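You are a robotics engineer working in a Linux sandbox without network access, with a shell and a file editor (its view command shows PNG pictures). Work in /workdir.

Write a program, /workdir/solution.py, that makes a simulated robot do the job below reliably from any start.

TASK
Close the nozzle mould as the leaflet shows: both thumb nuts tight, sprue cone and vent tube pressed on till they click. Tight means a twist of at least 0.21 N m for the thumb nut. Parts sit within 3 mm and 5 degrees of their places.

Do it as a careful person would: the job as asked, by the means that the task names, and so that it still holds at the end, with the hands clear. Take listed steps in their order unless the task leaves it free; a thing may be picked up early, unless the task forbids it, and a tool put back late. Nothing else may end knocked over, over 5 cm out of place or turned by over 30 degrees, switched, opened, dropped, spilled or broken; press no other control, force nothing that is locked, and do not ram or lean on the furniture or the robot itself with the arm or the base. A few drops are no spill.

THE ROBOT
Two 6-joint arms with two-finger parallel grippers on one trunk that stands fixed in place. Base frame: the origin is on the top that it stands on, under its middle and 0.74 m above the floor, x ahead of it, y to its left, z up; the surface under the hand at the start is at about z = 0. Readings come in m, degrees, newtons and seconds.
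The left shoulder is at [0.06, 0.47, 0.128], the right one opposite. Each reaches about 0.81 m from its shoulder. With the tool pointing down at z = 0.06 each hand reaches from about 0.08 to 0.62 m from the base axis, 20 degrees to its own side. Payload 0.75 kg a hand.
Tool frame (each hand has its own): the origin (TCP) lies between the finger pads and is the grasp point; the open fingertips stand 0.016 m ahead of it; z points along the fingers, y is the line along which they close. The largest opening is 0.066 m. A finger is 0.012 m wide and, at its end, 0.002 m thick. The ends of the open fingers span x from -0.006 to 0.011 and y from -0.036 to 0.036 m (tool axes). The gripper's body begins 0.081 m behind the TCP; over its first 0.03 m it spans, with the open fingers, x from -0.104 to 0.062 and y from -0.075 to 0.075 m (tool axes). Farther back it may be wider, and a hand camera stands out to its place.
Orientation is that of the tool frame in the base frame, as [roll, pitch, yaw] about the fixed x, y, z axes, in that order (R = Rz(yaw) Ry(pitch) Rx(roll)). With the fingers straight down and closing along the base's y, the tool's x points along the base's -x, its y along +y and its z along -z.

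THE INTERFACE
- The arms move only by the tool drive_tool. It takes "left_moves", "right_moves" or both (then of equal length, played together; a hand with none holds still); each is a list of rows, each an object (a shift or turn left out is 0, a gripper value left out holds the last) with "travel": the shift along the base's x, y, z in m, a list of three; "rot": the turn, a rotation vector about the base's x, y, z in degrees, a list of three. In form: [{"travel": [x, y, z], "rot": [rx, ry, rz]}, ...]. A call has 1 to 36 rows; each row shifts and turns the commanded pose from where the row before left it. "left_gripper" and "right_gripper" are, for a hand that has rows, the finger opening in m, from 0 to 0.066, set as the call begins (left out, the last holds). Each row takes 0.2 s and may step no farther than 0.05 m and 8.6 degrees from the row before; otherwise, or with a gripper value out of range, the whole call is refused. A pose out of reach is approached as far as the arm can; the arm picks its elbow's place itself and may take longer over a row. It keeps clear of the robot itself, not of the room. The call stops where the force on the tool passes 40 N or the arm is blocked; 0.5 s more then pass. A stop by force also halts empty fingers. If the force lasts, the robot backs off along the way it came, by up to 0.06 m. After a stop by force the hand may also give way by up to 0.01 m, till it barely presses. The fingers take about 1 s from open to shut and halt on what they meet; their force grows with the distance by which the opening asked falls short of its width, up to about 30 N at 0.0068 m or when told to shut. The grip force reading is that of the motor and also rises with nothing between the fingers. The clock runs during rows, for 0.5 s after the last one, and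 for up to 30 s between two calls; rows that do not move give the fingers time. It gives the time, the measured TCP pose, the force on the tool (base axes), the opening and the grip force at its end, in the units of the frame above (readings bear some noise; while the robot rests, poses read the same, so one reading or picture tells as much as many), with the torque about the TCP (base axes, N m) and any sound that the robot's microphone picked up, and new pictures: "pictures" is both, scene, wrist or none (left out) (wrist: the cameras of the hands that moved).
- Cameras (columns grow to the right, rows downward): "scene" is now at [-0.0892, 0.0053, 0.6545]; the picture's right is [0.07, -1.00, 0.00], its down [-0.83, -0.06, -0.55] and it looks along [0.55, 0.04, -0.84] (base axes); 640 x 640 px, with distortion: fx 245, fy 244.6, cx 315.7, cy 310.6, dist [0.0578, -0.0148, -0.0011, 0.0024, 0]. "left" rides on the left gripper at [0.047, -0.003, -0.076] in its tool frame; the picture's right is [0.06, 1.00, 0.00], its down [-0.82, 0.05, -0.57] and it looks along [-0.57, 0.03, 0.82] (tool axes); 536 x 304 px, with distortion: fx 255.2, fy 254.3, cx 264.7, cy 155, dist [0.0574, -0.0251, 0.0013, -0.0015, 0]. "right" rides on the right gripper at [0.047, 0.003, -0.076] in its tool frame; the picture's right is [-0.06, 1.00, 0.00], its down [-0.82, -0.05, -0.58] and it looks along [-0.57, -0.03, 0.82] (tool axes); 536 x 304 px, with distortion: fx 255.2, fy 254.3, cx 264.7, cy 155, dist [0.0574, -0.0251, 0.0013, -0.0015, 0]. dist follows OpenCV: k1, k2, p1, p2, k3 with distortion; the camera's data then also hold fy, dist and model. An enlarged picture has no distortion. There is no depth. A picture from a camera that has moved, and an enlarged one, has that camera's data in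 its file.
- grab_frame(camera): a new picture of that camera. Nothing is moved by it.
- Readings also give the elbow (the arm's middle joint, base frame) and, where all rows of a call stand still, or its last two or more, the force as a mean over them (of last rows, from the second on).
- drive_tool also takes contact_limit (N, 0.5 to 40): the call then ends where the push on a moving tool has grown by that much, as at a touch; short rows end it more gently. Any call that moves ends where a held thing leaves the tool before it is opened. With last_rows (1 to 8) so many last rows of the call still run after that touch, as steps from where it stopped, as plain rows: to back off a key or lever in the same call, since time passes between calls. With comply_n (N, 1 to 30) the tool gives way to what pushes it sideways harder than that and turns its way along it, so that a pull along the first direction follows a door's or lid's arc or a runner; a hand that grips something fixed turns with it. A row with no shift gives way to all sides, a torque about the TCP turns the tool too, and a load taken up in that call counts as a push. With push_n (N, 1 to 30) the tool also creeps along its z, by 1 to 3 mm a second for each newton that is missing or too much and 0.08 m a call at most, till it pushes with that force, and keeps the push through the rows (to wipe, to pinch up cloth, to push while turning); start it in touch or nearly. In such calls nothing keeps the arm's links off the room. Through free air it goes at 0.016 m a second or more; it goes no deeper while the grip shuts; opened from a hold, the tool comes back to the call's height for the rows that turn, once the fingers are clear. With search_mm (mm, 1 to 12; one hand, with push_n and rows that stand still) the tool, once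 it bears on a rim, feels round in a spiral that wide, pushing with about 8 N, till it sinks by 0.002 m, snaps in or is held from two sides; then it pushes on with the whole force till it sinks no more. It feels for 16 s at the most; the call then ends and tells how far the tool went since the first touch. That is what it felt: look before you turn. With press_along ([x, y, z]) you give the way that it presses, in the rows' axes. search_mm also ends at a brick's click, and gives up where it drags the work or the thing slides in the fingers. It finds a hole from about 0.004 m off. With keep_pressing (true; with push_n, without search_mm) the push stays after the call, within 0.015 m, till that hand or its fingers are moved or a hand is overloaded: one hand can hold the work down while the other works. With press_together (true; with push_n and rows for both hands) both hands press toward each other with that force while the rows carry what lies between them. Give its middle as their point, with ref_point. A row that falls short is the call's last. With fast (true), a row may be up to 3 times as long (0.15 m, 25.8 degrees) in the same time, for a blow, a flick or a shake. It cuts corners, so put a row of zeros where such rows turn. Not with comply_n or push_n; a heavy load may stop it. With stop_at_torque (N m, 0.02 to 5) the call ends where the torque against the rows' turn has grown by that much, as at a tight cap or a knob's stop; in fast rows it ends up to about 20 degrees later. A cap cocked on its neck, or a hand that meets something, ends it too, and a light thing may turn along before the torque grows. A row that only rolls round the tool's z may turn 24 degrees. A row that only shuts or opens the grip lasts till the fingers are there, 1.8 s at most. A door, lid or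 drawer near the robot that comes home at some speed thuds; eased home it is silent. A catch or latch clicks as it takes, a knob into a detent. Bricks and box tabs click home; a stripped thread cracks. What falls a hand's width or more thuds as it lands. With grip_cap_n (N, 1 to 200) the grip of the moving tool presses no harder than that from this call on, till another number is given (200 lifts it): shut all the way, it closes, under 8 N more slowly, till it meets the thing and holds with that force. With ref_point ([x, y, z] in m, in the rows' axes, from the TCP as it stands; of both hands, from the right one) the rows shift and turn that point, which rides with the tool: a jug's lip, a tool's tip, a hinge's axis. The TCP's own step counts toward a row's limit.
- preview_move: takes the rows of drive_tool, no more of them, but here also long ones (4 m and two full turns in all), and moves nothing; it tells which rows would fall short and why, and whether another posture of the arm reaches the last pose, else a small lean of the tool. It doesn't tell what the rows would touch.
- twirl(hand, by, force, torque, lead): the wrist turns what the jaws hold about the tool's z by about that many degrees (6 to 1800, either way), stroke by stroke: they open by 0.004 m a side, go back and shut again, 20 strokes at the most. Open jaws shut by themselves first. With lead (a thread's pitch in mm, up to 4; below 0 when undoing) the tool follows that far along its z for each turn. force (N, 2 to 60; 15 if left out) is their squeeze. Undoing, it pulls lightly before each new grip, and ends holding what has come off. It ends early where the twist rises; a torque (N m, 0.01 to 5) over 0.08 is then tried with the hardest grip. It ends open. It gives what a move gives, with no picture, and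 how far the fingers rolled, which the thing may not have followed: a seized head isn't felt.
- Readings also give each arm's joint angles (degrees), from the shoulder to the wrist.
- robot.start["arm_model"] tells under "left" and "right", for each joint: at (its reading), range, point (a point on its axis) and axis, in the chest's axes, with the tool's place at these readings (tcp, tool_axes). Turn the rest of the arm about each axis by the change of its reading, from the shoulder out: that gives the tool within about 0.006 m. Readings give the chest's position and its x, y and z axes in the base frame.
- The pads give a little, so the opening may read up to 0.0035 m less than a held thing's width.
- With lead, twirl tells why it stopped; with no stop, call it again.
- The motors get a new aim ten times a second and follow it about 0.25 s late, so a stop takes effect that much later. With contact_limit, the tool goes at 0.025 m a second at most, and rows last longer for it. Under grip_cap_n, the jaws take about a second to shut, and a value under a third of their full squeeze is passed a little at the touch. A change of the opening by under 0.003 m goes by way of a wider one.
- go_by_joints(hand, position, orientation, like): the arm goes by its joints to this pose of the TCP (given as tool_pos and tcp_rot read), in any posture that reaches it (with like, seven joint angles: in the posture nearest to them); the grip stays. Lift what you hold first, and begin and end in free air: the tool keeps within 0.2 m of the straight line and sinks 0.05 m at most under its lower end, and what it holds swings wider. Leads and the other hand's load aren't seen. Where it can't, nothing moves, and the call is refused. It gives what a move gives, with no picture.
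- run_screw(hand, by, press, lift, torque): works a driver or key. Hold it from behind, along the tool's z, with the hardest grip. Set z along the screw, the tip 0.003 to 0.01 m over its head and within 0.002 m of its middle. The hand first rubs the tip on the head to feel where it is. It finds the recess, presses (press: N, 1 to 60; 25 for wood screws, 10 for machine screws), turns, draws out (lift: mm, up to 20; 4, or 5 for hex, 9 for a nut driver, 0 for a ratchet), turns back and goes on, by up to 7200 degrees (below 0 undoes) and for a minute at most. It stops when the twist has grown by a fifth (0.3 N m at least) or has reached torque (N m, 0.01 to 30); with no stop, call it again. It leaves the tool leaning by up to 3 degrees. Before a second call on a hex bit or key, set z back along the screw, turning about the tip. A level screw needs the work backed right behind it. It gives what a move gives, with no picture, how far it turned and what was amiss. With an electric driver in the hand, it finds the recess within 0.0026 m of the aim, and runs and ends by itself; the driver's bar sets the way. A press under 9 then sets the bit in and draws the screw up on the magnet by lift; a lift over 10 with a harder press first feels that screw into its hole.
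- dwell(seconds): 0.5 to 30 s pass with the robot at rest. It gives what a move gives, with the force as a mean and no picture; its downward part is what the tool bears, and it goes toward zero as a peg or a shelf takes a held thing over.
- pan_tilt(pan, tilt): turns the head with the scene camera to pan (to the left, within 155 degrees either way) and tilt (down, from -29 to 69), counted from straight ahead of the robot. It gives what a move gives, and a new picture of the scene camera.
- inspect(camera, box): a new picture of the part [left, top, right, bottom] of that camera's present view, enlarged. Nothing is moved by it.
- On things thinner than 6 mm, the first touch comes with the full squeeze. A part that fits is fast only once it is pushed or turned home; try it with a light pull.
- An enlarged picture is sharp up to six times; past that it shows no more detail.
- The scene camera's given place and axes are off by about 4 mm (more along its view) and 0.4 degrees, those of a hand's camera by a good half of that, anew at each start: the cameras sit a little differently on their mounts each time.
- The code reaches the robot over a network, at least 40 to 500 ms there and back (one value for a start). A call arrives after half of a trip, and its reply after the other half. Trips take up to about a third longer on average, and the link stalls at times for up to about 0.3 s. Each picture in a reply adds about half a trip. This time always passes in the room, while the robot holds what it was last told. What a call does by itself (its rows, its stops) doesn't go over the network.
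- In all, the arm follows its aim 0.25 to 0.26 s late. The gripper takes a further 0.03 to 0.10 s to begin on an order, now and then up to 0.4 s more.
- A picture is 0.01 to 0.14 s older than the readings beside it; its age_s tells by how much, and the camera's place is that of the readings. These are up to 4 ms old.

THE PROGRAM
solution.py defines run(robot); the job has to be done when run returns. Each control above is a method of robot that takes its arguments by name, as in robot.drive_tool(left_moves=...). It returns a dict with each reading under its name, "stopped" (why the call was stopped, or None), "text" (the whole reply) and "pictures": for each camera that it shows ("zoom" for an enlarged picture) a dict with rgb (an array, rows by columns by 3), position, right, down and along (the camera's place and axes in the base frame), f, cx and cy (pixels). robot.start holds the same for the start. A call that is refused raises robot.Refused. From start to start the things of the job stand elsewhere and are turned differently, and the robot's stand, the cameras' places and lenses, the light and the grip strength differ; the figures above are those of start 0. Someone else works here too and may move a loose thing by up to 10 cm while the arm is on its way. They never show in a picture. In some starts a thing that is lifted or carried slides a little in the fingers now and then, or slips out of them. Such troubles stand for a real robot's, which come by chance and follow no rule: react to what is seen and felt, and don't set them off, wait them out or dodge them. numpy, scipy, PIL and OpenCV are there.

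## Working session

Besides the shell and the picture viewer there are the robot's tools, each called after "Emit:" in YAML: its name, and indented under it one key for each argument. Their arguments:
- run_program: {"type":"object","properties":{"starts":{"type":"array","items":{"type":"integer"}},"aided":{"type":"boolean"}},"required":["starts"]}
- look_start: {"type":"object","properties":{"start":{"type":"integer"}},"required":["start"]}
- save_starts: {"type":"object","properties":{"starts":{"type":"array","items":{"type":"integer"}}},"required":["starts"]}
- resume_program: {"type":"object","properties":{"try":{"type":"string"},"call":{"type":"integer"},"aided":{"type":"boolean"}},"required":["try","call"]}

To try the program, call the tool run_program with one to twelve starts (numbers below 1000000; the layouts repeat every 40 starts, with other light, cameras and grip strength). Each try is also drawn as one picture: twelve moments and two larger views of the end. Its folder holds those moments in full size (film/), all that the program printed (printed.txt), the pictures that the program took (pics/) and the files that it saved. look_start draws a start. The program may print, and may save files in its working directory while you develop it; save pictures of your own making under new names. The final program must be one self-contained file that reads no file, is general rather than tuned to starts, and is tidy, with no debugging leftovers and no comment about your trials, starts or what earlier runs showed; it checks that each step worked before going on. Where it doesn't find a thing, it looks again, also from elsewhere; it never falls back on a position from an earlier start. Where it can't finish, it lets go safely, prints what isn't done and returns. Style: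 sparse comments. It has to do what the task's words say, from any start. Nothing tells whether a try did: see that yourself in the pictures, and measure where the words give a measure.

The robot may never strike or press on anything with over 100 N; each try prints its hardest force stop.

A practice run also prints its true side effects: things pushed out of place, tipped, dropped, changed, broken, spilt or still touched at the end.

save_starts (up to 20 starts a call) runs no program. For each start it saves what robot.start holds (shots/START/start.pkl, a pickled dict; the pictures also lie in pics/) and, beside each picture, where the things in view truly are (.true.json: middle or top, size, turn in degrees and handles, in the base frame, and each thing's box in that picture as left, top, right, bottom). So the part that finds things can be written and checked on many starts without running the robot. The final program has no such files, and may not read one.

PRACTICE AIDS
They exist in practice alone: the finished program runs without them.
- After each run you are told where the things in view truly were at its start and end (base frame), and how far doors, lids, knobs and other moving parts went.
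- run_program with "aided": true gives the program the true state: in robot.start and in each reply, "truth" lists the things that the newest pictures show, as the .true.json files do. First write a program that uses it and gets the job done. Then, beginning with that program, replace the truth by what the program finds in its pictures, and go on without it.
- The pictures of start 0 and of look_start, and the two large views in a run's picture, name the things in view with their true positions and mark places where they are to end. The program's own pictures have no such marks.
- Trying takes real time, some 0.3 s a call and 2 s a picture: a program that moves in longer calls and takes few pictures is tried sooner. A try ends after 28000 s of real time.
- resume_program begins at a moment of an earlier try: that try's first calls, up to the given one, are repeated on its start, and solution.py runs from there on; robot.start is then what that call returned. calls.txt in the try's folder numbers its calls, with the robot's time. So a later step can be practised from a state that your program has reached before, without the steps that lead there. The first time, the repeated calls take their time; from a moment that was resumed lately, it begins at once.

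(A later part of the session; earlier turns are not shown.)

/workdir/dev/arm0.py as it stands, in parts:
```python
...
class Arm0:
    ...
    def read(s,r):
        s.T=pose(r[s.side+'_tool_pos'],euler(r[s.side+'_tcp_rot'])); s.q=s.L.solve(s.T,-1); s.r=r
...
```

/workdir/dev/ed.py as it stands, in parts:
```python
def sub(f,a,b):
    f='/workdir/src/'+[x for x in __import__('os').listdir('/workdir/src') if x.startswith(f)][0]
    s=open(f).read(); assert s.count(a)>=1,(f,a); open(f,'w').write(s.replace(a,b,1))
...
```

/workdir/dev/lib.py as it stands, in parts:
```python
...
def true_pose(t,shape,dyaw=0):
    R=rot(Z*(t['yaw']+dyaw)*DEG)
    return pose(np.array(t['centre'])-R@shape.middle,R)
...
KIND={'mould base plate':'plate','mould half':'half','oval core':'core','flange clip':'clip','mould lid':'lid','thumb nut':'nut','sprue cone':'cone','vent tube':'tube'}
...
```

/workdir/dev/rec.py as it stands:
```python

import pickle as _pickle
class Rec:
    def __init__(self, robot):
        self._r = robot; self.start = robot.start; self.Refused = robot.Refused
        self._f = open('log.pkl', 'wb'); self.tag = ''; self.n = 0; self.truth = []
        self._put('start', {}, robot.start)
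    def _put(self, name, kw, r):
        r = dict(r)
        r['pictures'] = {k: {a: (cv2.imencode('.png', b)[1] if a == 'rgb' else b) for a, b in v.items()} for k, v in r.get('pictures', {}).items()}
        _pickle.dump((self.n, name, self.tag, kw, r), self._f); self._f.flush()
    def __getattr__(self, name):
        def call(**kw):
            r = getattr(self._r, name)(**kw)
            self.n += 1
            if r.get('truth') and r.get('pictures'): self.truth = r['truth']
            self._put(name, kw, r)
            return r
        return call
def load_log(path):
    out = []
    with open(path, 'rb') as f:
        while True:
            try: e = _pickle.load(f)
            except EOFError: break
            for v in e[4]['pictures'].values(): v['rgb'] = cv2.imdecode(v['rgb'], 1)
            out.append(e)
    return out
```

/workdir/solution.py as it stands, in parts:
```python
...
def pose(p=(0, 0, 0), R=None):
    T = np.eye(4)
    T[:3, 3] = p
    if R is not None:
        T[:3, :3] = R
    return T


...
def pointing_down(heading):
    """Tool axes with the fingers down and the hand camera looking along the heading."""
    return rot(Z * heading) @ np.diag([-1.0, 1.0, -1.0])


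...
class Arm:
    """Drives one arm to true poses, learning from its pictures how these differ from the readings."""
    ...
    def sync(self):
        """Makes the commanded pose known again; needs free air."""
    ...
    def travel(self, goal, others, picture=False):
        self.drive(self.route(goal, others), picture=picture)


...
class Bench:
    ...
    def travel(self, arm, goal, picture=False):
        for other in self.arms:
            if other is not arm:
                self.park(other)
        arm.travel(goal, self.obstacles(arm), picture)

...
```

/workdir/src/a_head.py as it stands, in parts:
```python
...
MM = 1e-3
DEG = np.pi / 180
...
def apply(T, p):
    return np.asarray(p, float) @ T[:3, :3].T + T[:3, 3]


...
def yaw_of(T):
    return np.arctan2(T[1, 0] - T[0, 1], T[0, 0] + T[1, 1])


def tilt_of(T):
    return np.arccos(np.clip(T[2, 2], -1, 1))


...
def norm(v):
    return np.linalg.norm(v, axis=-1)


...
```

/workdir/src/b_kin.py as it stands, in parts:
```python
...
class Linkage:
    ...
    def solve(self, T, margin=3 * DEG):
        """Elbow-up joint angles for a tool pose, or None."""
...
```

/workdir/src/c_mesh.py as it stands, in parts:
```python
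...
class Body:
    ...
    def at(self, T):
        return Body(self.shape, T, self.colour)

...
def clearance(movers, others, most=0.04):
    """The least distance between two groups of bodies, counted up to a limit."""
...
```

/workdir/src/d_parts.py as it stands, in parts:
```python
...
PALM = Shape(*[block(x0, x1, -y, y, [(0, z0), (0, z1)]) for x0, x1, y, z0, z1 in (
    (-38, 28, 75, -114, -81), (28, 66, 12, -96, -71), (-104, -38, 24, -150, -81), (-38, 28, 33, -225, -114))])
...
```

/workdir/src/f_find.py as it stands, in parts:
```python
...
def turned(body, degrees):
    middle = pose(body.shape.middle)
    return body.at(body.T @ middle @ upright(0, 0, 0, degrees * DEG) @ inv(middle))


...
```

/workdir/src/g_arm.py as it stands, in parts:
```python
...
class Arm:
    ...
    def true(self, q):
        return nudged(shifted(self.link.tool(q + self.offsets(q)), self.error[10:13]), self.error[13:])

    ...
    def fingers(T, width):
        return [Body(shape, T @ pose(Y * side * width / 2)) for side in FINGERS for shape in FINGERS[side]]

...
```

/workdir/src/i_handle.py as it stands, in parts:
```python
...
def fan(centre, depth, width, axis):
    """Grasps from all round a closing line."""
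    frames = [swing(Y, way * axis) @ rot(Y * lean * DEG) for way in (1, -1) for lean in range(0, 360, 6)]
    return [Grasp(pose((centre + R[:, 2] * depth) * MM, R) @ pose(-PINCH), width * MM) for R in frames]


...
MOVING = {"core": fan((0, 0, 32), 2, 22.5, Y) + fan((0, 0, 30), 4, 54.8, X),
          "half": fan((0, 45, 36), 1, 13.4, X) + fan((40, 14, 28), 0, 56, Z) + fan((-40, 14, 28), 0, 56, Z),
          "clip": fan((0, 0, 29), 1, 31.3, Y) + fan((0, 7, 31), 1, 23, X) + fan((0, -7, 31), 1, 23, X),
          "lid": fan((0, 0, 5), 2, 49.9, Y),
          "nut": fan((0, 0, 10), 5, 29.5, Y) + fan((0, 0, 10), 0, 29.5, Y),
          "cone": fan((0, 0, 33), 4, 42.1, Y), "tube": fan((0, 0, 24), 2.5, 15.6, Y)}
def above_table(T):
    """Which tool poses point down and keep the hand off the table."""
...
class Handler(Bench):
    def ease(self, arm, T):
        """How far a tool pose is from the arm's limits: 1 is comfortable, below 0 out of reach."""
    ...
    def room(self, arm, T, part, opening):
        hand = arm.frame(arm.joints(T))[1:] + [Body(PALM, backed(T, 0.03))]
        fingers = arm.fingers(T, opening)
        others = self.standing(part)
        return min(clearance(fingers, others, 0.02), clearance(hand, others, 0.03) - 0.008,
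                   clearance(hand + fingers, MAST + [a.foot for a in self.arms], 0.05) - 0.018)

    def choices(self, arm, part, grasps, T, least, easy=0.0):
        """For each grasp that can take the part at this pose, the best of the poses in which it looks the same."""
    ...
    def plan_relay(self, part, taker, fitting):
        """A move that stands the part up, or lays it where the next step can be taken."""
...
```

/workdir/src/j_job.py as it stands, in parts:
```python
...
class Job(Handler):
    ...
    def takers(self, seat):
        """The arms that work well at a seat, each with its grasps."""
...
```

```bash
cd /workdir; cat dev/lib.py dev/ed.py dev/t_plan.py dev/t_find.py dev/replay.py; ls dev shots | head -80
```

```text
import glob,os,sys,json,pickle,time
for _f in sorted(glob.glob('/workdir/src/*.py'))+['/workdir/dev/rec.py','/workdir/dev/hook.py']:
    exec(compile(open(_f).read(),_f,'exec'))
np.set_printoptions(precision=4,suppress=True,linewidth=200)
def grid(ims,out,cols=3,scale=1,labels=None):
    h=max(i.shape[0] for i in ims);w=max(i.shape[1] for i in ims)
    rows=(len(ims)+cols-1)//cols
    W=np.zeros((rows*h,cols*w,3),np.uint8)
    for i,m in enumerate(ims):
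        y,x=i//cols*h,i%cols*w
        W[y:y+m.shape[0],x:x+m.shape[1]]=m
        if labels: cv2.putText(W,str(labels[i]),(x+4,y+18),0,0.6,(255,255,0),1,cv2.LINE_AA)
    if scale!=1: W=cv2.resize(W,None,fx=scale,fy=scale,interpolation=cv2.INTER_AREA if scale<1 else cv2.INTER_CUBIC)
    cv2.imwrite(out,W[:,:,::-1])
def rundir(n): return glob.glob(f'/workdir/runs/{int(n):03d}_*')[0]
def getlog(n): return load_log(rundir(n)+'/log.pkl')
def overlay(view,bodies,others=(),scale=2,crop=None,raw=None):
    im=cv2.resize((view.rgb if raw is None else raw).clip(0,255).astype(np.uint8),None,fx=scale,fy=scale,interpolation=cv2.INTER_CUBIC)
    for b in list(bodies)+list(view.screens):
        t=Trace(view,b,list(others)+list(bodies),spacing=4,most=3000)
        if len(t.uv)<1: continue
        t.search(3); m,w=t.match(1.0)
        for u,mm,ww in zip(t.uv,m,w):
            c=(0,160,255) if b in view.screens else (0,255,0) if abs(mm)<1 and ww>0.03 else (255,0,255)
            cv2.circle(im,tuple((((u+0.5)*scale-0.5)*16).round().astype(int).tolist()),14,c,-1,cv2.LINE_AA,4)
    return im
def true_pose(t,shape,dyaw=0):
    R=rot(Z*(t['yaw']+dyaw)*DEG)
    return pose(np.array(t['centre'])-R@shape.middle,R)
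def rundirs(n): return sorted(glob.glob(f'/workdir/runs/{int(n):03d}_*'),key=lambda d:int(d.split('start')[-1]))
def getlog(n,s=None): return load_log((rundir(n) if s is None else f'/workdir/runs/{int(n):03d}_start{s}')+'/log.pkl')
def gam(x): return (255*(x/255)**0.6).astype(np.uint8)
KIND={'mould base plate':'plate','mould half':'half','oval core':'core','flange clip':'clip','mould lid':'lid','thumb nut':'nut','sprue cone':'cone','vent tube':'tube'}
def euler(a):
    r,p,y=np.array(a)*DEG
    return rot(Z*y)@rot(Y*p)@rot(X*r)
def toolT(r,s): return pose(r[s+'_tool_pos'],euler(r[s+'_tcp_rot']))
for _f in ('/tmp/m.png','/tmp/m2.png'):
    if os.path.exists(_f): os.remove(_f)
def sub(f,a,b):
    f='/workdir/src/'+[x for x in __import__('os').listdir('/workdir/src') if x.startswith(f)][0]
    s=open(f).read(); assert s.count(a)>=1,(f,a); open(f,'w').write(s.replace(a,b,1))
def between(f,a,b,new):
    f='/workdir/src/'+[x for x in __import__('os').listdir('/workdir/src') if x.startswith(f)][0]
    s=open(f).read(); i=s.index(a); j=len(s) if b is None else s.index(b,i); open(f,'w').write(s[:i]+new+s[j:])
exec(open('/workdir/dev/lib.py').read())
np.set_printoptions(precision=2)
K=dict(KIND,leaflet='leaflet')
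class R: pass
for s in map(int,sys.argv[1:]) if sys.argv[1:] else range(40):
    r=R(); r.start=pickle.load(open(f'/workdir/shots/{s}/start.pkl','rb')); th={}
    for c in ('scene','left','right'):
        for t in json.load(open(f'/workdir/shots/{s}/pics/000_{c}.true.json'))['things']: th[tuple(t['centre'])]=t
    J=Job(r); t0=time.time(); out=[]
    for t in th.values():
        for p in J.things:
            if p.kind==K.get(t['name']) and p.T is None: p.T=true_pose(t,p.shape); p.T[2,3]=0; break
    for seat in J.seats:
        loose=[p for p in J.things if p.kind==seat.kind and not p.seat and p.T is not None]
        if not loose or seat.base.T is None: out.append(seat.kind+'?'); continue
        p=min(loose,key=lambda p:p.T[1,3])
        try:
            tk=J.takers(seat); d=[a for a,g in tk if J.best_grasp(a,p,g)]
            if not d:
                arm,T,gr,spot=J.plan_relay(p,*tk[0]); out.append(f'{p.kind}:{arm.side[0]}{180-tilt_of(gr)/DEG:.0f}{tk[0][0].side[0]}')
            elif d[0] is J.right: out.append(p.kind+':R')
        except Trouble as e: out.append(f'!!{seat.name} {e} {p.T[:2,3]}')
        p.T=seat.T; p.seat=seat
    print(s,round(time.time()-t0),' '.join(out))
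exec(open('/workdir/dev/lib.py').read())
np.set_printoptions(precision=1)
ORDER=['leaflet','plate','lid','half','half','core','clip','clip','tube','nut','nut','cone']
K=dict(KIND,leaflet='leaflet')
for s in (2,3,9,21,27,35):
    log=getlog(7,s); t0=time.time()
    r=[e for e in log if e[2]==('overview',) and e[4]['pictures']][0][4]; th=r['truth']+log[0][4]['truth']
    zooms=[(e[2][1],View(e[4]['pictures']['zoom'])) for e in log if e[2] and e[2][0]=='scene']
    v=View(r['pictures']['scene'],screens=MAST+[Body(FOOT,pose([0.06,y,0])) for y in (0.47,-0.47)]); known=[]; out=[]
    for k in ORDER:
        p=Part(k); S=sightings(v,p,known)
        if not S: out.append(k+' NONE'); continue
        z=v if k=='leaflet' else min(zooms,key=lambda z:norm(z[0]['centre'][:2]-S[0][:2,3]))[1]
        q,p.T=settle(z,p,S[0],known); known.append(p)
        t=min((t for t in th if K.get(t['name'])==k),key=lambda t:norm(t['centre']-p.middle))
        out.append(f"{k}[{len(S)}] {norm(S[0][:2,3]-p.T[:2,3])/MM:.0f} q{q:.2f} {(p.middle-t['centre'])[:2]/MM} {wrap(yaw_of(p.T)-t['yaw']*DEG,p.period)/DEG:.0f}")
    print(s,round(time.time()-t0,1),'; '.join(out))
"""replay.py run start call... : replays the logged replies with the run's own code, dumps states/run_start_call.pkl (state just before the next call)"""
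import sys,os,types,pickle,glob
def replay(run,start,calls,patch=None,src=None):
    d=f'/workdir/runs/{run:03d}_start{start}'
    m=types.ModuleType('solmod'); sys.modules['solmod']=m
    f=src or (d+'/solution.py' if os.path.exists(d+'/solution.py') else d+'/sol.py')
    exec(compile(open(f).read(),f,'exec'),m.__dict__)
    if patch: patch(m)
    log=m.load_log(d+'/log.pkl')
    class Done(BaseException): pass
    class R:
        start=log[0][4]; n=0
        class Refused(Exception): pass
        def __getattr__(self,name):
            def call(**kw):
                if R.n in calls:
                    for o in (job,*job.arms): o.robot=None
                    os.makedirs('/workdir/states',exist_ok=True)
                    pickle.dump(job,open(f'/workdir/states/{run}_{start}_{R.n}.pkl','wb'))
                    for o in (job,*job.arms): o.robot=self
                if R.n>=max(calls) or R.n+1>=len(log): raise Done
                R.n+=1; assert log[R.n][1]==name,(R.n,name,log[R.n][1])
                return log[R.n][4]
            return call
    m.R=R
    job=m.Job(R())
    try: job.do()
    except Done: pass
    return m,job,log
if __name__=='__main__':
    replay(int(sys.argv[1]),int(sys.argv[2]),list(map(int,sys.argv[3:])))
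dev:
arm0.py
dimfit.py
ed.py
exp1.py
exp2.py
exp3.py
exp4.py
fingerfit.py
fric.py
hook.py
joints.py
kin1.py
kin2.py
lib.py
params.py
rec.py
replay.py
stair.py
t_find.py
t_plan.py

shots:
0
1
10
11
12
13
14
15
16
17
18
19
2
20
21
22
23
24
25
26
27
28
29
3
30
31
32
33
34
35
36
37
38
39
4
5
6
7
8
9
```

View /workdir/start0/pics/000_scene.png

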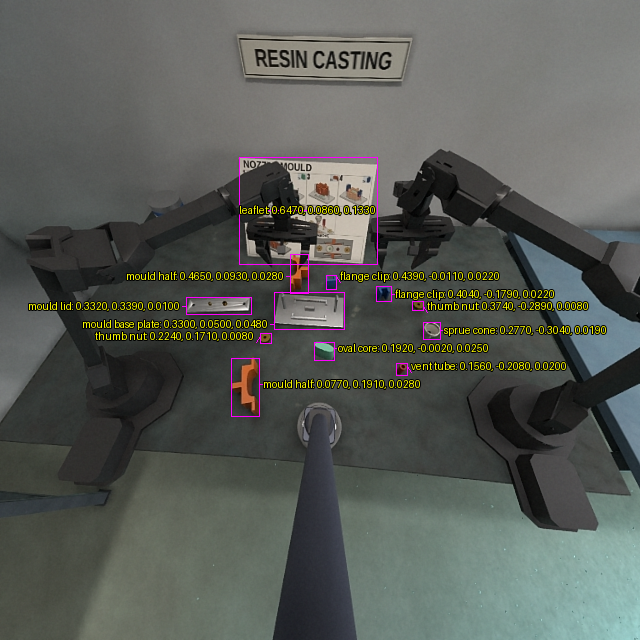

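```bash
cd /workdir && cat > dev/t_plan.py <<'EOF'
exec(open('/workdir/dev/lib.py').read())
np.set_printoptions(precision=2)
K=dict(KIND,leaflet='leaflet')
class R: pass
def make(s):
    r=R(); r.start=pickle.load(open(f'/workdir/shots/{s}/start.pkl','rb')); th={}
    for c in ('scene','left','right'):
        for t in json.load(open(f'/workdir/shots/{s}/pics/000_{c}.true.json'))['things']: th[tuple(t['centre'])]=t
    J=Job(r)
    for t in th.values():
        for p in J.things:
            if p.kind==K.get(t['name']) and p.T is None: p.T=true_pose(t,p.shape); p.T[2,3]=0; break
    if J.plate.T[1,0]>0: J.plate.T=turned(J.plate,180).T
    return J
def chain(J,p,seat):
    out=''
    tk=J.takers(seat)
    for _ in range(7):
        d=[a for a,g in tk if list(J.choices(a,p,g,p.T,0.003))]
        if d: return out+('R' if d[0] is J.right else '')
        arm,T,gr,V=J.plan_relay(p,*tk[0]); out+=f'{arm.side[0]}{180-tilt_of(T@gr.T)/DEG:.0f}/{180-tilt_of(V@gr.T)/DEG:.0f}>'
        p.T=V
    return out+'LOOP'
if __name__=='__main__' and 'plan' in sys.argv[0]:
  for s in map(int,sys.argv[1:]) if sys.argv[1:] else range(40):
    J=make(s); t0=time.time(); out=[]
    for seat in J.seats:
        loose=[p for p in J.things if p.kind==seat.kind and not p.seat and p.T is not None]
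        if not loose or seat.base.T is None: out.append(seat.kind+'?'); continue
        p=min(loose,key=lambda p:p.T[1,3])
        try:
            t1=time.time(); c=chain(J,p,seat)
            if c: out.append(p.kind+':'+c+(f'({time.time()-t1:.0f}s)' if time.time()-t1>3 else ''))
        except Trouble as e: out.append(f'!!{seat.name} {e} {p.T[:2,3]}')
        p.T=seat.T; p.seat=seat
    print(s,round(time.time()-t0),' '.join(out),flush=True)
EOF
(timeout 550 python3 dev/t_plan.py $(seq 0 19) > /tmp/a.txt 2>&1 & timeout 550 python3 dev/t_plan.py $(seq 20 39) > /tmp/b.txt 2>&1; wait); cat /tmp/a.txt /tmp/b.txt
```

```text
Traceback (most recent call last):
  File "/workdir/dev/t_plan.py", line 32, in <module>
    t1=time.time(); c=chain(J,p,seat)
                      ~~~~~^^^^^^^^^^
  File "/workdir/dev/t_plan.py", line 21, in chain
    arm,T,gr,V=J.plan_relay(p,*tk[0]); out+=f'{arm.side[0]}{180-tilt_of(T@gr.T)/DEG:.0f}/{180-tilt_of(V@gr.T)/DEG:.0f}>'
               ~~~~~~~~~~~~^^^^^^^^^^
  File "/workdir/src/i_handle.py", line 125, in plan_relay
    grasps.sort(key=lambda g: round((rest @ g.T)[2, 2], 2) + (g.width != grasps[0].width))
    ~~~~~~~~~~~^^^^^^^^^^^^^^^^^^^^^^^^^^^^^^^^^^^^^^^^^^^^^^^^^^^^^^^^^^^^^^^^^^^^^^^^^^^
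  File "/workdir/src/i_handle.py", line 125, in <lambda>
    grasps.sort(key=lambda g: round((rest @ g.T)[2, 2], 2) + (g.width != grasps[0].width))
                                                                         ~~~~~~^^^
IndexError: list index out of range
Traceback (most recent call last):
  File "/workdir/dev/t_plan.py", line 32, in <module>
    t1=time.time(); c=chain(J,p,seat)
                      ~~~~~^^^^^^^^^^
  File "/workdir/dev/t_plan.py", line 21, in chain
    arm,T,gr,V=J.plan_relay(p,*tk[0]); out+=f'{arm.side[0]}{180-tilt_of(T@gr.T)/DEG:.0f}/{180-tilt_of(V@gr.T)/DEG:.0f}>'
               ~~~~~~~~~~~~^^^^^^^^^^
  File "/workdir/src/i_handle.py", line 125, in plan_relay
    grasps.sort(key=lambda g: round((rest @ g.T)[2, 2], 2) + (g.width != grasps[0].width))
    ~~~~~~~~~~~^^^^^^^^^^^^^^^^^^^^^^^^^^^^^^^^^^^^^^^^^^^^^^^^^^^^^^^^^^^^^^^^^^^^^^^^^^^
  File "/workdir/src/i_handle.py", line 125, in <lambda>
    grasps.sort(key=lambda g: round((rest @ g.T)[2, 2], 2) + (g.width != grasps[0].width))
                                                                         ~~~~~~^^^
IndexError: list index out of range
```

```bash
cd /workdir && python3 - <<'EOF'
exec(open('dev/ed.py').read())
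sub('i_',"grasps.sort(key=lambda g: round((rest @ g.T)[2, 2], 2) + (g.width != grasps[0].width))\n                for grasp in grasps:","for grasp in sorted(grasps, key=lambda g: round((rest @ g.T)[2, 2], 2) + (g.width != grasps[0].width)):")
EOF
export OMP_NUM_THREADS=1 OPENBLAS_NUM_THREADS=1; (timeout 550 python3 dev/t_plan.py $(seq 0 19) > /tmp/a.txt 2>&1 & timeout 550 python3 dev/t_plan.py $(seq 20 39) > /tmp/b.txt 2>&1; wait); cat /tmp/a.txt /tmp/b.txt
```

```text
0 1 clip:R clip:r6/6> nut:R cone:r0/0> tube:r0/0>
1 1 core:r0/0> clip:R nut:R cone:r0/0> tube:r0/0>
2 1 clip:r0/0> clip:l0/0> tube:r0/0>
3 1 core:r0/0> half:l6/6> clip:l0/0>R clip:l0/0> nut:R nut:r0/0> cone:r0/0> tube:r0/0>
4 1 clip:r0/0> clip:r0/0> nut:r0/0> nut:r0/0> tube:r0/0>
5 1 !!near half there is no way to take the half [0.24 0.44] clip:r0/0> nut:r0/0> cone:r0/0> tube:r0/0>
6 2 core:r0/0> clip:r0/0> nut:r0/0> nut:l6/6> tube:r0/0>
7 1 nut:r0/0> cone:r0/0> tube:r12/12>
8 1 core:r6/6> half:l0/0> clip:R clip:r0/0> nut:R nut:l12/12> cone:r0/0> tube:r0/0>
9 1 half:l0/0> clip:r0/0> clip:r0/0> nut:r0/0> nut:l18/18> cone:r0/0>
10 1 clip:r0/0> nut:r0/0> nut:r0/0> tube:l6/6>
11 1 core:r0/0> nut:r0/0> nut:r0/0> cone:r0/0> tube:r0/0>
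12 1 core:r0/0> half:l6/6> clip:r0/0> clip:r0/0> nut:r0/0> nut:l6/6> cone:r6/6>
13 1 clip:r0/0> nut:r0/0> cone:r6/6> tube:r0/0>
14 1 clip:r0/0> nut:r0/0> cone:r0/0>
15 1 half:l0/0> clip:R clip:r12/12> nut:R tube:r0/0>
16 1 core:r0/0> clip:r0/0> clip:r12/12> nut:r0/0> nut:l6/6>
17 1 core:r0/0> half:l0/0> clip:r0/0> nut:r0/0> nut:r12/12> tube:l6/6>
18 1 core:r0/0> half:l0/0> clip:r0/0> nut:r0/0> nut:r0/0> cone:r0/0>
19 1 !!near half there is no way to take the half [0.22 0.33] clip:R clip:r0/0> nut:R nut:l12/12> cone:r0/0> tube:r0/0>
20 1 clip:r0/0> nut:r0/0> nut:r0/0> cone:r0/0> tube:r0/0>
21 0 core:r0/0> clip:r6/6> nut:r0/0>
22 1 !!near half there is no way to take the half [0.13 0.29] clip:R clip:r0/0> nut:R nut:r6/6> tube:r0/0>
23 1 core:r0/0> !!far half there is no way to take the half [0.1 0.3] clip:r0/0> nut:r0/0> tube:r0/0>
24 1 clip:r0/0> clip:r0/0> nut:r0/0> tube:r0/0>
Traceback (most recent call last):
  File "/workdir/dev/t_plan.py", line 26, in <module>
    J=make(s); t0=time.time(); out=[]
  File "/workdir/dev/t_plan.py", line 13, in make
    if J.plate.T[1,0]>0: J.plate.T=turned(J.plate,180).T
       ~~~~~~~~~^^^^^
TypeError: 'NoneType' object is not subscriptable
```

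```bash
cd /workdir && sed -i 's/    if J.plate.T\[1,0\]>0/    if J.plate.T is None: J.plate.T=upright(0.28,0.1,0,-90*DEG)\n    if J.plate.T[1,0]>0/' dev/t_plan.py && grep -n "def ease" -A28 old/src_015/i_handle.py; cat > /tmp/t.py <<'EOF'
exec(open('/workdir/dev/t_plan.py').read())
for s,xy in ((5,(.24,.44)),(19,(.22,.33)),(22,(.13,.29)),(23,(.1,.3))):
    J=make(s); p=min((p for p in J.things if p.kind=='half'),key=lambda p:norm(p.T[:2,3]-xy)); a=J.left
    print(s,p.T[:2,3],yaw_of(p.T)/DEG, 'handle',apply(p.T,[0,.045,0])[:2], 'limits',a.link.limits.T/DEG)
    for g in MOVING['half'][:120]:
        T=p.T@g.T
        if not above_table(T): continue
        hand=a.fingers(g.T,g.opening)+[Body(PALM,g.T)]
        c=clearance(hand,[p.at(np.eye(4))],0.01)
        q=a.link.solve(T,-1)
        e=J.ease(a,T)
        print('   lean',round(180-tilt_of(T)/DEG),T[:3,2],'self',round(c/MM,1),'ease',round(e,2),'room',round(J.room(a,T,p,g.opening)/MM,1) if e>-1 else None,q/DEG)
EOF
python3 /tmp/t.py | head -100
```

```text
34:    def ease(self, arm, T):
35-        """How far a tool pose is from the arm's limits: 1 is comfortable, below 0 out of reach."""
36-        angles = [arm.joints(V, 8 * DEG) for V in (T, shifted(T, Z * 0.03))]
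37-        if any(q is None for q in angles):
38-            return -1.0
39-        low, high = arm.link.limits.T
40-        return min(np.min(angles - low), np.min(high - angles), angles[1][2] / 2, 25 * DEG) / (25 * DEG)
41-
42-    def room(self, arm, T, part):
43-        hand = arm.frame(arm.joints(T))[1:]
44-        fingers = arm.fingers(T, GRASPS[part.kind].opening)
45-        others = self.standing(part)
46-        return min(clearance(fingers, others, 0.02), clearance(hand, others, 0.03) - 0.008,
47-                   clearance(hand + fingers, MAST + [a.foot for a in self.arms], 0.05) - 0.025)
48-
49-    def best_grasp(self, arm, part, grasps, T=None, least=0.003, easy=0.0):
50-        options = []
51-        for V in alike(part, part.T if T is None else T):
52-            for grasp in grasps:
53-                ease = self.ease(arm, V @ grasp)
54-                room = self.room(arm, V @ grasp, part) if ease > easy else -1
55-                if room > least:
56-                    options.append((ease + room / 0.01 - 0.1 * abs(arm.joints(V @ grasp)[5]), V, grasp))
57-        return max(options, key=lambda o: o[0])[1:] if options else None
58-
59-    def free_spots(self, part, arm):
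60-        spots = np.mgrid[0.07:0.5:0.015, -0.45:0.55:0.015, 0.01:0.02].reshape(3, -1).T
61-        others = self.standing(part) + MAST + [arm.foot]
62-        room = np.min([b.distance(spots) for b in others], 0) - norm((part.shape.high - part.shape.middle)[:2])
5 [0.24 0.44] 102.0 handle [0.2  0.43] limits [[-175.    -92.79   -9.21 -174.96 -105.03 -175.04]
 [ 175.     81.21  166.79  175.04  125.97  174.96]]
   lean 54 [ 0.79  0.17 -0.59] self 9.0 ease -1.0 room None [-112.2   -10.98  162.26   44.48   72.73 -155.4 ]
   lean 48 [ 0.73  0.15 -0.67] self 9.0 ease -1.0 room None [-103.47  -22.16  161.85   44.76   72.33 -142.2 ]
   lean 42 [ 0.65  0.14 -0.74] self 9.0 ease -1.0 room None [ -91.95  -30.91  160.75   43.94   69.37 -127.23]
   lean 36 [ 0.57  0.12 -0.81] self 9.0 ease -1.0 room None [ -77.93  -36.36  159.08   40.83   64.03 -110.64]
   lean 30 [ 0.49  0.1  -0.87] self 9.0 ease 0.39 room -43.7 [-62.89 -38.33 156.97  34.68  58.03 -92.8 ]
   lean 24 [ 0.4   0.08 -0.91] self 9.0 ease 0.49 room -41.8 [-48.97 -37.36 154.54  26.21  53.64 -74.98]
   lean 18 [ 0.3   0.06 -0.95] self 9.0 ease 0.6 room -43.1 [-37.53 -34.37 151.88  17.39  51.88 -59.05]
   lean 12 [ 0.2   0.04 -0.98] self 7.2 ease 0.71 room -40.1 [-28.74 -30.17 149.08   9.87  52.35 -46.18]
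   lean 6 [ 0.1   0.02 -0.99] self 5.0 ease 0.82 room -30.8 [-22.13 -25.34 146.19   4.14  54.24 -36.41]
   lean 0 [ 0.  0. -1.] self 2.9 ease 0.94 room -20.7 [-17.16 -20.19 143.25   0.    56.94 -29.16]
   lean 6 [-0.1  -0.02 -0.99] self 1.0 ease 1.0 room -11.5 [-13.37 -14.92 140.29  -2.96  60.09 -23.77]
   lean 12 [-0.2  -0.04 -0.98] self -0.8 ease 1.0 room -1.7 [-10.43  -9.62 137.33  -5.09  63.49 -19.72]
   lean 18 [-0.3  -0.06 -0.95] self -2.3 ease 1.0 room 8.5 [ -8.13  -4.34 134.41  -6.63  67.04 -16.63]
   lean 24 [-0.4  -0.08 -0.91] self -3.8 ease 1.0 room 14.4 [ -6.31   0.88 131.53  -7.78  70.67 -14.23]
   lean 30 [-0.49 -0.1  -0.87] self -5.7 ease 1.0 room 14.9 [ -4.84   6.04 128.71  -8.65  74.34 -12.34]
   lean 36 [-0.57 -0.12 -0.81] self -8.3 ease 1.0 room 15.4 [ -3.66  11.12 125.98  -9.34  78.04 -10.83]
   lean 42 [-0.65 -0.14 -0.74] self -11.1 ease 1.0 room 15.7 [ -2.71  16.11 123.33  -9.88  81.73  -9.6 ]
   lean 48 [-0.73 -0.15 -0.67] self -12.8 ease 1.0 room 15.2 [ -1.93  21.01 120.8  -10.34  85.42  -8.59]
   lean 54 [-0.79 -0.17 -0.59] self -12.5 ease -1.0 room None [ -1.47  24.47 119.05 -10.86  89.72 172.04]
   lean 48 [-0.73 -0.15 -0.67] self -10.2 ease -1.0 room None [ -2.13  19.63 121.5  -10.48  86.05 171.16]
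   lean 42 [-0.65 -0.14 -0.74] self -8.5 ease -1.0 room None [ -2.96  14.7  124.07 -10.03  82.36 170.12]
   lean 36 [-0.57 -0.12 -0.81] self -6.0 ease -1.0 room None [ -3.97   9.69 126.74  -9.5   78.66 168.85]
   lean 30 [-0.49 -0.1  -0.87] self -3.7 ease -1.0 room None [ -5.23   4.58 129.5   -8.82  74.96 167.27]
   lean 24 [-0.4  -0.08 -0.91] self -1.6 ease 0.39 room -0.1 [ -6.79  -0.59 132.34  -7.95  71.28 165.3 ]
   lean 18 [-0.3  -0.06 -0.95] self 0.3 ease 0.49 room -11.2 [ -8.73  -5.84 135.23  -6.79  67.65 162.79]
   lean 12 [-0.2  -0.04 -0.98] self 2.0 ease 0.62 room -19.4 [-11.19 -11.12 138.17  -5.22  64.1  159.55]
   lean 6 [-0.1  -0.02 -0.99] self 4.0 ease 0.79 room -26.8 [-14.34 -16.42 141.13  -3.05  60.71 155.28]
   lean 0 [-0. -0. -1.] self 5.9 ease 0.91 room -35.3 [-18.43 -21.67 144.09  -0.    57.58 149.57]
   lean 6 [ 0.1   0.02 -0.99] self 8.0 ease 0.79 room -47.0 [-23.82 -26.75 147.02   4.29  54.94 141.87]
   lean 12 [ 0.2   0.04 -0.98] self 9.0 ease 0.68 room -51.0 [-30.99 -31.45 149.89  10.2   53.16 131.48]
   lean 18 [ 0.3   0.06 -0.95] self 9.0 ease 0.57 room -52.7 [-40.5  -35.37 152.65  17.9   52.9  117.88]
   lean 24 [ 0.4   0.08 -0.91] self 9.0 ease 0.46 room -53.2 [-52.7  -37.88 155.25  26.69  54.95 101.26]
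   lean 30 [ 0.49  0.1  -0.87] self 9.0 ease 0.37 room -57.6 [-67.13 -38.11 157.6   34.77  59.43  83.06]
   lean 36 [ 0.57  0.12 -0.81] self 9.0 ease -1.0 room None [-82.1  -35.17 159.61  40.31  64.99  65.21]
   lean 42 [ 0.65  0.14 -0.74] self 9.0 ease -1.0 room None [-95.5  -28.74 161.13  42.99  69.36  48.82]
   lean 48 [ 0.73  0.15 -0.67] self 9.0 ease -1.0 room None [-106.21  -19.18  162.04   43.75   71.26   34.18]
19 [0.22 0.33] 10.0 handle [0.21 0.37] limits [[-175.01  -92.82   -9.15 -174.96 -105.05 -175.05]
 [ 174.99   81.18  166.85  175.04  125.95  174.95]]
   lean 54 [ 0.14 -0.8  -0.59] self 9.0 ease 0.59 room -42.1 [ 32.     1.41 152.12 -54.59  66.98 153.32]
   lean 48 [ 0.13 -0.73 -0.67] self 9.0 ease 0.6 room -40.6 [ 26.37  -5.53 151.94 -52.63  63.8  143.73]
   lean 42 [ 0.12 -0.66 -0.74] self 9.0 ease 0.62 room -36.0 [ 19.66 -11.35 151.3  -49.47  60.22 133.05]
   lean 36 [ 0.1  -0.58 -0.81] self 9.0 ease 0.66 room -34.2 [ 11.99 -15.74 150.23 -44.81  56.47 121.21]
   lean 30 [ 0.09 -0.49 -0.87] self 9.0 ease 0.72 room -32.1 [  3.66 -18.53 148.78 -38.48  53.01 108.25]
   lean 24 [ 0.07 -0.4  -0.91] self 9.0 ease 0.79 room -29.6 [ -4.87 -19.7  147.02 -30.66  50.44  94.47]
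   lean 18 [ 0.05 -0.3  -0.95] self 9.0 ease 0.87 room -26.7 [-13.13 -19.38 144.99 -22.02  49.27  80.59]
   lean 12 [ 0.04 -0.2  -0.98] self 7.2 ease 0.96 room -25.1 [-20.72 -17.82 142.76 -13.56  49.66  67.6 ]
   lean 6 [ 0.02 -0.1  -0.99] self 5.0 ease 1.0 room -19.9 [-27.4  -15.28 140.38  -6.1   51.41  56.26]
   lean 0 [ 0. -0. -1.] self 2.9 ease 1.0 room -9.5 [-33.13 -12.02 137.88  -0.    54.14  46.87]
   lean 6 [-0.02  0.1  -0.99] self 1.0 ease 1.0 room 0.6 [-37.95  -8.25 135.31   4.76  57.49  39.33]
   lean 12 [-0.04  0.2  -0.98] self -0.8 ease 1.0 room 10.8 [-41.96  -4.13 132.7    8.41  61.2   33.35]
   lean 18 [-0.05  0.3  -0.95] self -2.3 ease 1.0 room 15.1 [-45.29   0.21 130.07  11.19  65.09  28.61]
   lean 24 [-0.07  0.4  -0.91] self -3.8 ease 1.0 room 14.7 [-48.05   4.7  127.45  13.32  69.07  24.83]
   lean 30 [-0.09  0.49 -0.87] self -5.7 ease 1.0 room 4.1 [-50.34   9.28 124.86  14.99  73.07  21.79]
   lean 36 [-0.1   0.58 -0.81] self -8.3 ease 1.0 room -7.2 [-52.23  13.88 122.32  16.32  77.06  19.32]
   lean 42 [-0.12  0.66 -0.74] self -11.1 ease 1.0 room -7.9 [-53.79  18.5  119.84  17.41  81.02  17.29]
   lean 48 [-0.13  0.73 -0.67] self -12.8 ease 1.0 room -9.6 [-55.07  23.09 117.45  18.33  84.94  15.61]
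   lean 54 [-0.14  0.8  -0.59] self -12.5 ease 0.38 room 0.4 [ -55.83   26.35  115.79   19.34   89.36 -165.45]
   lean 48 [-0.13  0.73 -0.67] self -10.2 ease 0.44 room 6.1 [ -54.73   21.79  118.11   18.56   85.47 -163.99]
   lean 42 [-0.12  0.66 -0.74] self -8.5 ease 0.51 room 13.8 [ -53.37   17.19  120.53   17.65   81.52 -162.25]
   lean 36 [-0.1   0.58 -0.81] self -6.0 ease 0.6 room 14.1 [ -51.73   12.58  123.03   16.57   77.53 -160.16]
   lean 30 [-0.09  0.49 -0.87] self -3.7 ease 0.7 room 14.4 [ -49.73    7.97  125.59   15.24   73.51 -157.61]
   lean 24 [-0.07  0.4  -0.91] self -1.6 ease 0.82 room 14.7 [ -47.32    3.42  128.19   13.56   69.47 -154.47]
   lean 18 [-0.05  0.3  -0.95] self 0.3 ease 0.98 room 5.7 [ -44.41   -1.04  130.82   11.4    65.45 -150.55]
   lean 12 [-0.04  0.2  -0.98] self 2.0 ease 1.0 room -4.9 [ -40.9    -5.33  133.44    8.58   61.52 -145.63]
   lean 6 [-0.02  0.1  -0.99] self 4.0 ease 1.0 room -15.4 [ -36.67   -9.36  136.05    4.86   57.78 -139.42]
   lean 0 [-0.  0. -1.] self 5.9 ease 1.0 room -24.3 [ -31.6   -13.01  138.6     0.     54.41 -131.6 ]
   lean 6 [ 0.02 -0.1  -0.99] self 8.0 ease 1.0 room -26.1 [ -25.61  -16.08  141.07   -6.22   51.68 -121.89]
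   lean 12 [ 0.04 -0.2  -0.98] self 9.0 ease 0.94 room -27.8 [ -18.65  -18.37  143.41  -13.78   49.97 -110.22]
   lean 18 [ 0.05 -0.3  -0.95] self 9.0 ease 0.85 room -29.5 [-10.85 -19.61 145.59 -22.27  49.63 -96.96]
   lean 24 [ 0.07 -0.4  -0.91] self 9.0 ease 0.77 room -32.6 [ -2.46 -19.52 147.55 -30.82  50.81 -82.94]
   lean 30 [ 0.09 -0.49 -0.87] self 9.0 ease 0.7 room -34.9 [  6.07 -17.91 149.23 -38.47  53.3  -69.14]
   lean 36 [ 0.1  -0.58 -0.81] self 9.0 ease 0.65 room -36.5 [ 14.25 -14.65 150.58 -44.62  56.57 -56.23]
   lean 42 [ 0.12 -0.66 -0.74] self 9.0 ease 0.61 room -40.9 [ 21.67  -9.83 151.53 -49.14  60.05 -44.47]
   lean 48 [ 0.13 -0.73 -0.67] self 9.0 ease 0.59 room -42.5 [ 28.08  -3.66 152.04 -52.24  63.32 -33.9 ]
22 [0.13 0.29] 12.0 handle [0.12 0.33] limits [[-175.01  -92.83   -9.11 -174.96 -105.08 -175.04]
 [ 174.99   81.17  166.89  175.04  125.92  174.96]]
   lean 54 [ 0.17 -0.79 -0.59] self 9.0 ease -1.0 room None [ 56.64 -32.38 169.85 -35.19  87.2  151.21]
   lean 48 [ 0.15 -0.73 -0.67] self 9.0 ease -1.0 room None [ 37.04 -49.44 168.2  -42.38  87.35 127.33]
   lean 42 [ 0.14 -0.65 -0.74] self 9.0 ease -1.0 room None [  5.4  -56.76 165.71 -44.44  71.7   98.27]
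   lean 36 [ 0.12 -0.57 -0.81] self 9.0 ease -1.0 room None [-25.03 -55.29 162.74 -35.18  54.52  69.25]
   lean 30 [ 0.1  -0.49 -0.87] self 9.0 ease -1.0 room None [-43.26 -49.84 159.53 -22.83  47.26  46.93]
   lean 24 [ 0.08 -0.4  -0.91] self 9.0 ease 0.43 room -55.0 [-53.27 -43.45 156.18 -13.67  46.07  32.39]
   lean 18 [ 0.06 -0.3  -0.95] self 9.0 ease 0.56 room -45.9 [-59.18 -37.03 152.77  -7.78  47.43  23.24]
   lean 12 [ 0.04 -0.2  -0.98] self 7.2 ease 0.7 room -40.3 [-62.96 -30.79 149.33  -4.04  49.93  17.33]
   lean 6 [ 0.02 -0.1  -0.99] self 5.0 ease 0.84 room -31.0 [-65.54 -24.76 145.9   -1.62  53.01  13.37]
   lean 0 [ 0. -0. -1.] self 2.9 ease 0.98 room -20.9 [-67.39 -18.93 142.5   -0.    56.43  10.61]
   lean 6 [-0.02  0.1  -0.99] self 1.0 ease 1.0 room -11.7 [-68.76 -13.27 139.13   1.11  60.06   8.64]
   lean 12 [-0.04  0.2  -0.98] self -0.8 ease 1.0 room -1.9 [-69.81  -7.76 135.83   1.89  63.82   7.18]
   lean 18 [-0.06  0.3  -0.95] self -2.3 ease 1.0 room 8.3 [-70.63  -2.38 132.59   2.46  67.67   6.08]
   lean 24 [-0.08  0.4  -0.91] self -3.8 ease 1.0 room 14.3 [-71.28   2.87 129.44   2.88  71.56   5.24]
   lean 30 [-0.1   0.49 -0.87] self -5.7 ease 1.0 room 2.1 [-71.8    8.01 126.39   3.2   75.48   4.57]
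   lean 36 [-0.12  0.57 -0.81] self -8.3 ease 1.0 room -12.8 [-72.22  13.04 123.44   3.45  79.4    4.05]
   lean 42 [-0.14  0.65 -0.74] self -11.1 ease 1.0 room -20.6 [-72.56  17.97 120.61   3.66  83.3    3.62]
   lean 48 [-0.15  0.73 -0.67] self -12.8 ease 1.0 room -20.8 [-72.84  22.79 117.92   3.84  87.18   3.27]
   lean 54 [-0.17  0.79 -0.59] self -12.5 ease -1.0 room None [ -73.     26.19  116.07    4.04   91.63 -176.94]
   lean 48 [-0.15  0.73 -0.67] self -10.2 ease -1.0 room None [ -72.76   21.44  118.67    3.89   87.78 -176.64]
   lean 42 [-0.14  0.65 -0.74] self -8.5 ease -1.0 room None [ -72.47   16.58  121.4     3.72   83.9  -176.28]
   lean 36 [-0.12  0.57 -0.81] self -6.0 ease -1.0 room None [ -72.11   11.62  124.26    3.51   79.99 -175.84]
```

```bash
cd /workdir && python3 - <<'EOF'
exec(open('dev/ed.py').read())
sub('i_','''"half": fan((0, 45, 36), 1, 13.4, X) + fan((40, 14, 28), 0, 56, Z) + fan((-40, 14, 28), 0, 56, Z),''','''"half": (fan((0, 45, 36), 1, 13.4, X) + fan((0, 48.5, 42), 1, 13.4, X)
                   + fan((40, 14, 28), 0, 56, Z) + fan((-40, 14, 28), 0, 56, Z)),''')
EOF
export OMP_NUM_THREADS=1 OPENBLAS_NUM_THREADS=1; (timeout 550 python3 dev/t_plan.py 5 19 22 23 > /tmp/a.txt 2>&1 & timeout 550 python3 dev/t_plan.py $(seq 25 39) > /tmp/b.txt 2>&1; wait); cat /tmp/a.txt /tmp/b.txt
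```

```text
5 1 half:l30/30> clip:r0/0> nut:r0/0> cone:r0/0> tube:r0/0>
19 1 half:l18/18> clip:R clip:r0/0> nut:R nut:l12/12> cone:r0/0> tube:r0/0>
22 1 half:l18/18> clip:R clip:r0/0> nut:R nut:r6/6> tube:r0/0>
23 1 core:r0/0> !!far half there is no way to take the half [0.1 0.3] clip:r0/0> nut:r0/0> tube:r0/0>
25 1 core:r0/0> clip:r0/0> clip:r0/0> nut:r0/0> nut:r0/0> cone:r0/0> tube:r0/0>
26 1 half:l18/18> clip:R clip:r0/0> nut:R nut:r0/0> cone:r0/0> tube:r0/0>
27 1 core:r0/0> clip:R nut:R nut:r0/0> cone:r0/0> tube:r0/0>
28 1 core:r0/0> clip:r0/0> clip:l12/12> nut:r0/0> nut:r24/24>
29 1 core:r0/0> clip:r0/0> clip:r0/0> nut:r0/0> nut:r12/12> cone:r0/0> tube:r0/0>
30 1 core:r0/0> half:l6/6> clip:r6/6> cone:r0/0> tube:r0/0>
31 1 core:r0/0> half:l48/48> clip:r0/0> clip:r0/0> nut:r0/0> cone:r0/0>
32 1 core:l12/12> clip:r0/0> nut:l6/6> cone:r0/0> tube:r0/0>
33 1 !!near half there is no way to take the half [0.22 0.36] clip:r0/0> clip:r0/0> nut:r0/0> nut:r0/0> tube:l6/6>
34 1 core:l18/18> clip:r0/0> nut:r0/0> nut:l12/12> cone:r6/6>
35 1 clip:R clip:r0/0> nut:R cone:r0/0> tube:r0/0>
36 1 clip:r0/0> nut:r0/0> nut:l12/12>
37 1 half:l0/0> clip:r0/0> clip:r0/0> nut:r0/0> nut:r0/0>
38 1 clip:r0/0> clip:r0/0> nut:r0/0> cone:r6/6>
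39 1 core:r0/0> clip:r0/0> clip:r0/0> cone:r0/0>
```

```bash
cd /workdir && cat > /tmp/exp.py <<'EOF'
def run(robot):
    arm = Arm(robot, "left")
    arm.sync()
    S = arm.link.shoulder
    for h in (0, 30, 60, 90, 120, 150):
        d = np.array([np.cos(-0.7), np.sin(-0.7), 0])
        start = pose(S * [1, 1, 0] + d * 0.26 + Z * 0.2, pointing_down(-0.7 + h * DEG))
        arm.travel(start, [])
        for z in (0.02, 0.05):
            a = S * [1, 1, 0] + d * 0.26 + Z * z
            rows = [{"travel": (a - arm.order[:3, 3]).tolist()}] + [{"travel": (-d * 0.01).tolist()}] * 20
            r = robot.preview_move(left_moves=rows)
            print(h, z, r['text'][:300].replace('\n', ' | '))
    r = robot.inspect(camera='scene', box=[0, 200, 260, 460])
EOF
cat src/*.py dev/rec.py dev/hook.py /tmp/exp.py > solution.py
```

```text
(no output)
```

Emit:
run_program:
  starts: [23]
  aided: true

```text
start 23: the program ran to its end; ended at 19 s after 20 calls; force stops 0; side effects: none; picture: runs/016_start23/film.png
truly, at the start (base frame, m): oval core middle [0.243, -0.213, 0.025], turned 74.0 degrees; mould half middle [0.123, 0.318, 0.028], turned -51.0 degrees; flange clip middle [0.107, -0.233, 0.022], turned -133.0 degrees; mould half middle [0.29, 0.39, 0.028], turned 74.0 degrees; flange clip middle [0.13, 0.16, 0.022], turned -163.0 degrees; mould lid middle [0.402, 0.389, 0.01], turned -86.0 degrees; thumb nut middle [0.465, -0.217, 0.008], turned -26.0 degrees; thumb nut middle [0.233, -0.002, 0.008], turned 162.0 degrees; sprue cone middle [0.418, 0.133, 0.019], turned 41.0 degrees; vent tube middle [0.418, -0.107, 0.02], turned -165.0 degrees; mould base plate middle [0.28, 0.15, 0.048], turned -90.0 degrees; leaflet middle [0.611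, 0.115, 0.133], turned -88.0 degrees
truly, at the end (base frame, m): oval core middle [0.243, -0.213, 0.025], turned 74.0 degrees; mould half middle [0.123, 0.318, 0.028], turned -51.0 degrees; flange clip middle [0.107, -0.233, 0.022], turned -133.0 degrees; mould half middle [0.29, 0.39, 0.028], turned 74.0 degrees; flange clip middle [0.13, 0.16, 0.022], turned -163.0 degrees; mould lid middle [0.402, 0.389, 0.01], turned -86.0 degrees; thumb nut middle [0.465, -0.217, 0.008], turned -26.0 degrees; thumb nut middle [0.233, -0.002, 0.008], turned 162.0 degrees; sprue cone middle [0.418, 0.133, 0.019], turned 41.0 degrees; vent tube middle [0.418, -0.107, 0.02], turned -165.0 degrees; mould base plate middle [0.28, 0.15, 0.048], turned -90.0 degrees; leaflet middle [0.611, 0.115, 0.133], turned -88.0 degrees
4, 15, 16, 17, 18, 19, 20, 21 (row 14: the arm would meet the robot's body; short by 0.008 m and 0.0 degrees; no clear posture reaches the last pose from here)
0 0.05 left hand would fall short: row 15, 16, 17, 18, 19, 20, 21 (row 15: the arm would meet the robot's body; short by 0.007 m and 0.0 degrees; no clear posture reaches the last pose from here)
30 0.02 left hand would fall short: row 11, 12, 13, 14, 15, 16, 17, 18, 19, 20, 21 (row 11: the arm would meet the robot's body; short by 0.004 m and 0.0 degrees; no clear posture reaches the last pose from here)
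30 0.05 left hand would fall short: row 12, 13, 14, 15, 16, 17, 18, 19, 20, 21 (row 12: the arm would meet the robot's body; short by 0.004 m and 0.0 degrees; no clear posture reaches the last pose from here)
60 0.02 left hand would fall short: row 9, 10, 11, 12, 13, 14, 15, 16, 17, 18, 19, 20, 21 (row 9: the arm would meet the robot's body; short by 0.004 m and 0.0 degrees; no clear posture reaches the last pose from here)
60 0.05 left hand would fall short: row 10, 11, 12, 13, 14, 15, 16, 17, 18, 19, 20, 21 (row 10: the arm would meet the robot's body; short by 0.005 m and 0.0 degrees; no clear posture reaches the last pose from here)
90 0.02 left hand would fall short: row 10, 11, 12, 13, 14, 15, 16, 17, 18, 19, 20, 21 (row 10: the arm would meet the robot's body; short by 0.009 m and 0.0 degrees; no clear posture reaches the last pose from here)
90 0.05 left hand would fall short: row 10, 11, 12, 13, 14, 15, 16, 17, 18, 19, 20, 21 (row 10: the arm would meet the robot's body; short by 0.004 m and 0.0 degrees; no clear posture reaches the last pose from here)
120 0.02 left hand would fall short: row 10, 11, 12, 13, 14, 15, 16, 17, 18, 19, 20, 21 (row 10: the arm would meet the robot's body; short by 0.012 m and 0.0 degrees; no clear posture reaches the last pose from here)
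120 0.05 left hand would fall short: row 10, 11, 12, 13, 14, 15, 16, 17, 18, 19, 20, 21 (row 10: the arm would meet the robot's body; short by 0.005 m and 0.0 degrees; no clear posture reaches the last pose from here)
150 0.02 left hand would fall short: row 12, 13, 14, 15, 16, 17, 18, 19, 20, 21 (row 12: the arm would meet the robot's body; short by 0.009 m and 0.0 degrees; no clear posture reaches the last pose from here)
150 0.05 left hand would fall short: row 13, 14, 15, 16, 17, 18, 19, 20, 21 (row 13: the arm would meet the robot's body; short by 0.008 m and 0.0 degrees; no clear posture reaches the last pose from here)
```

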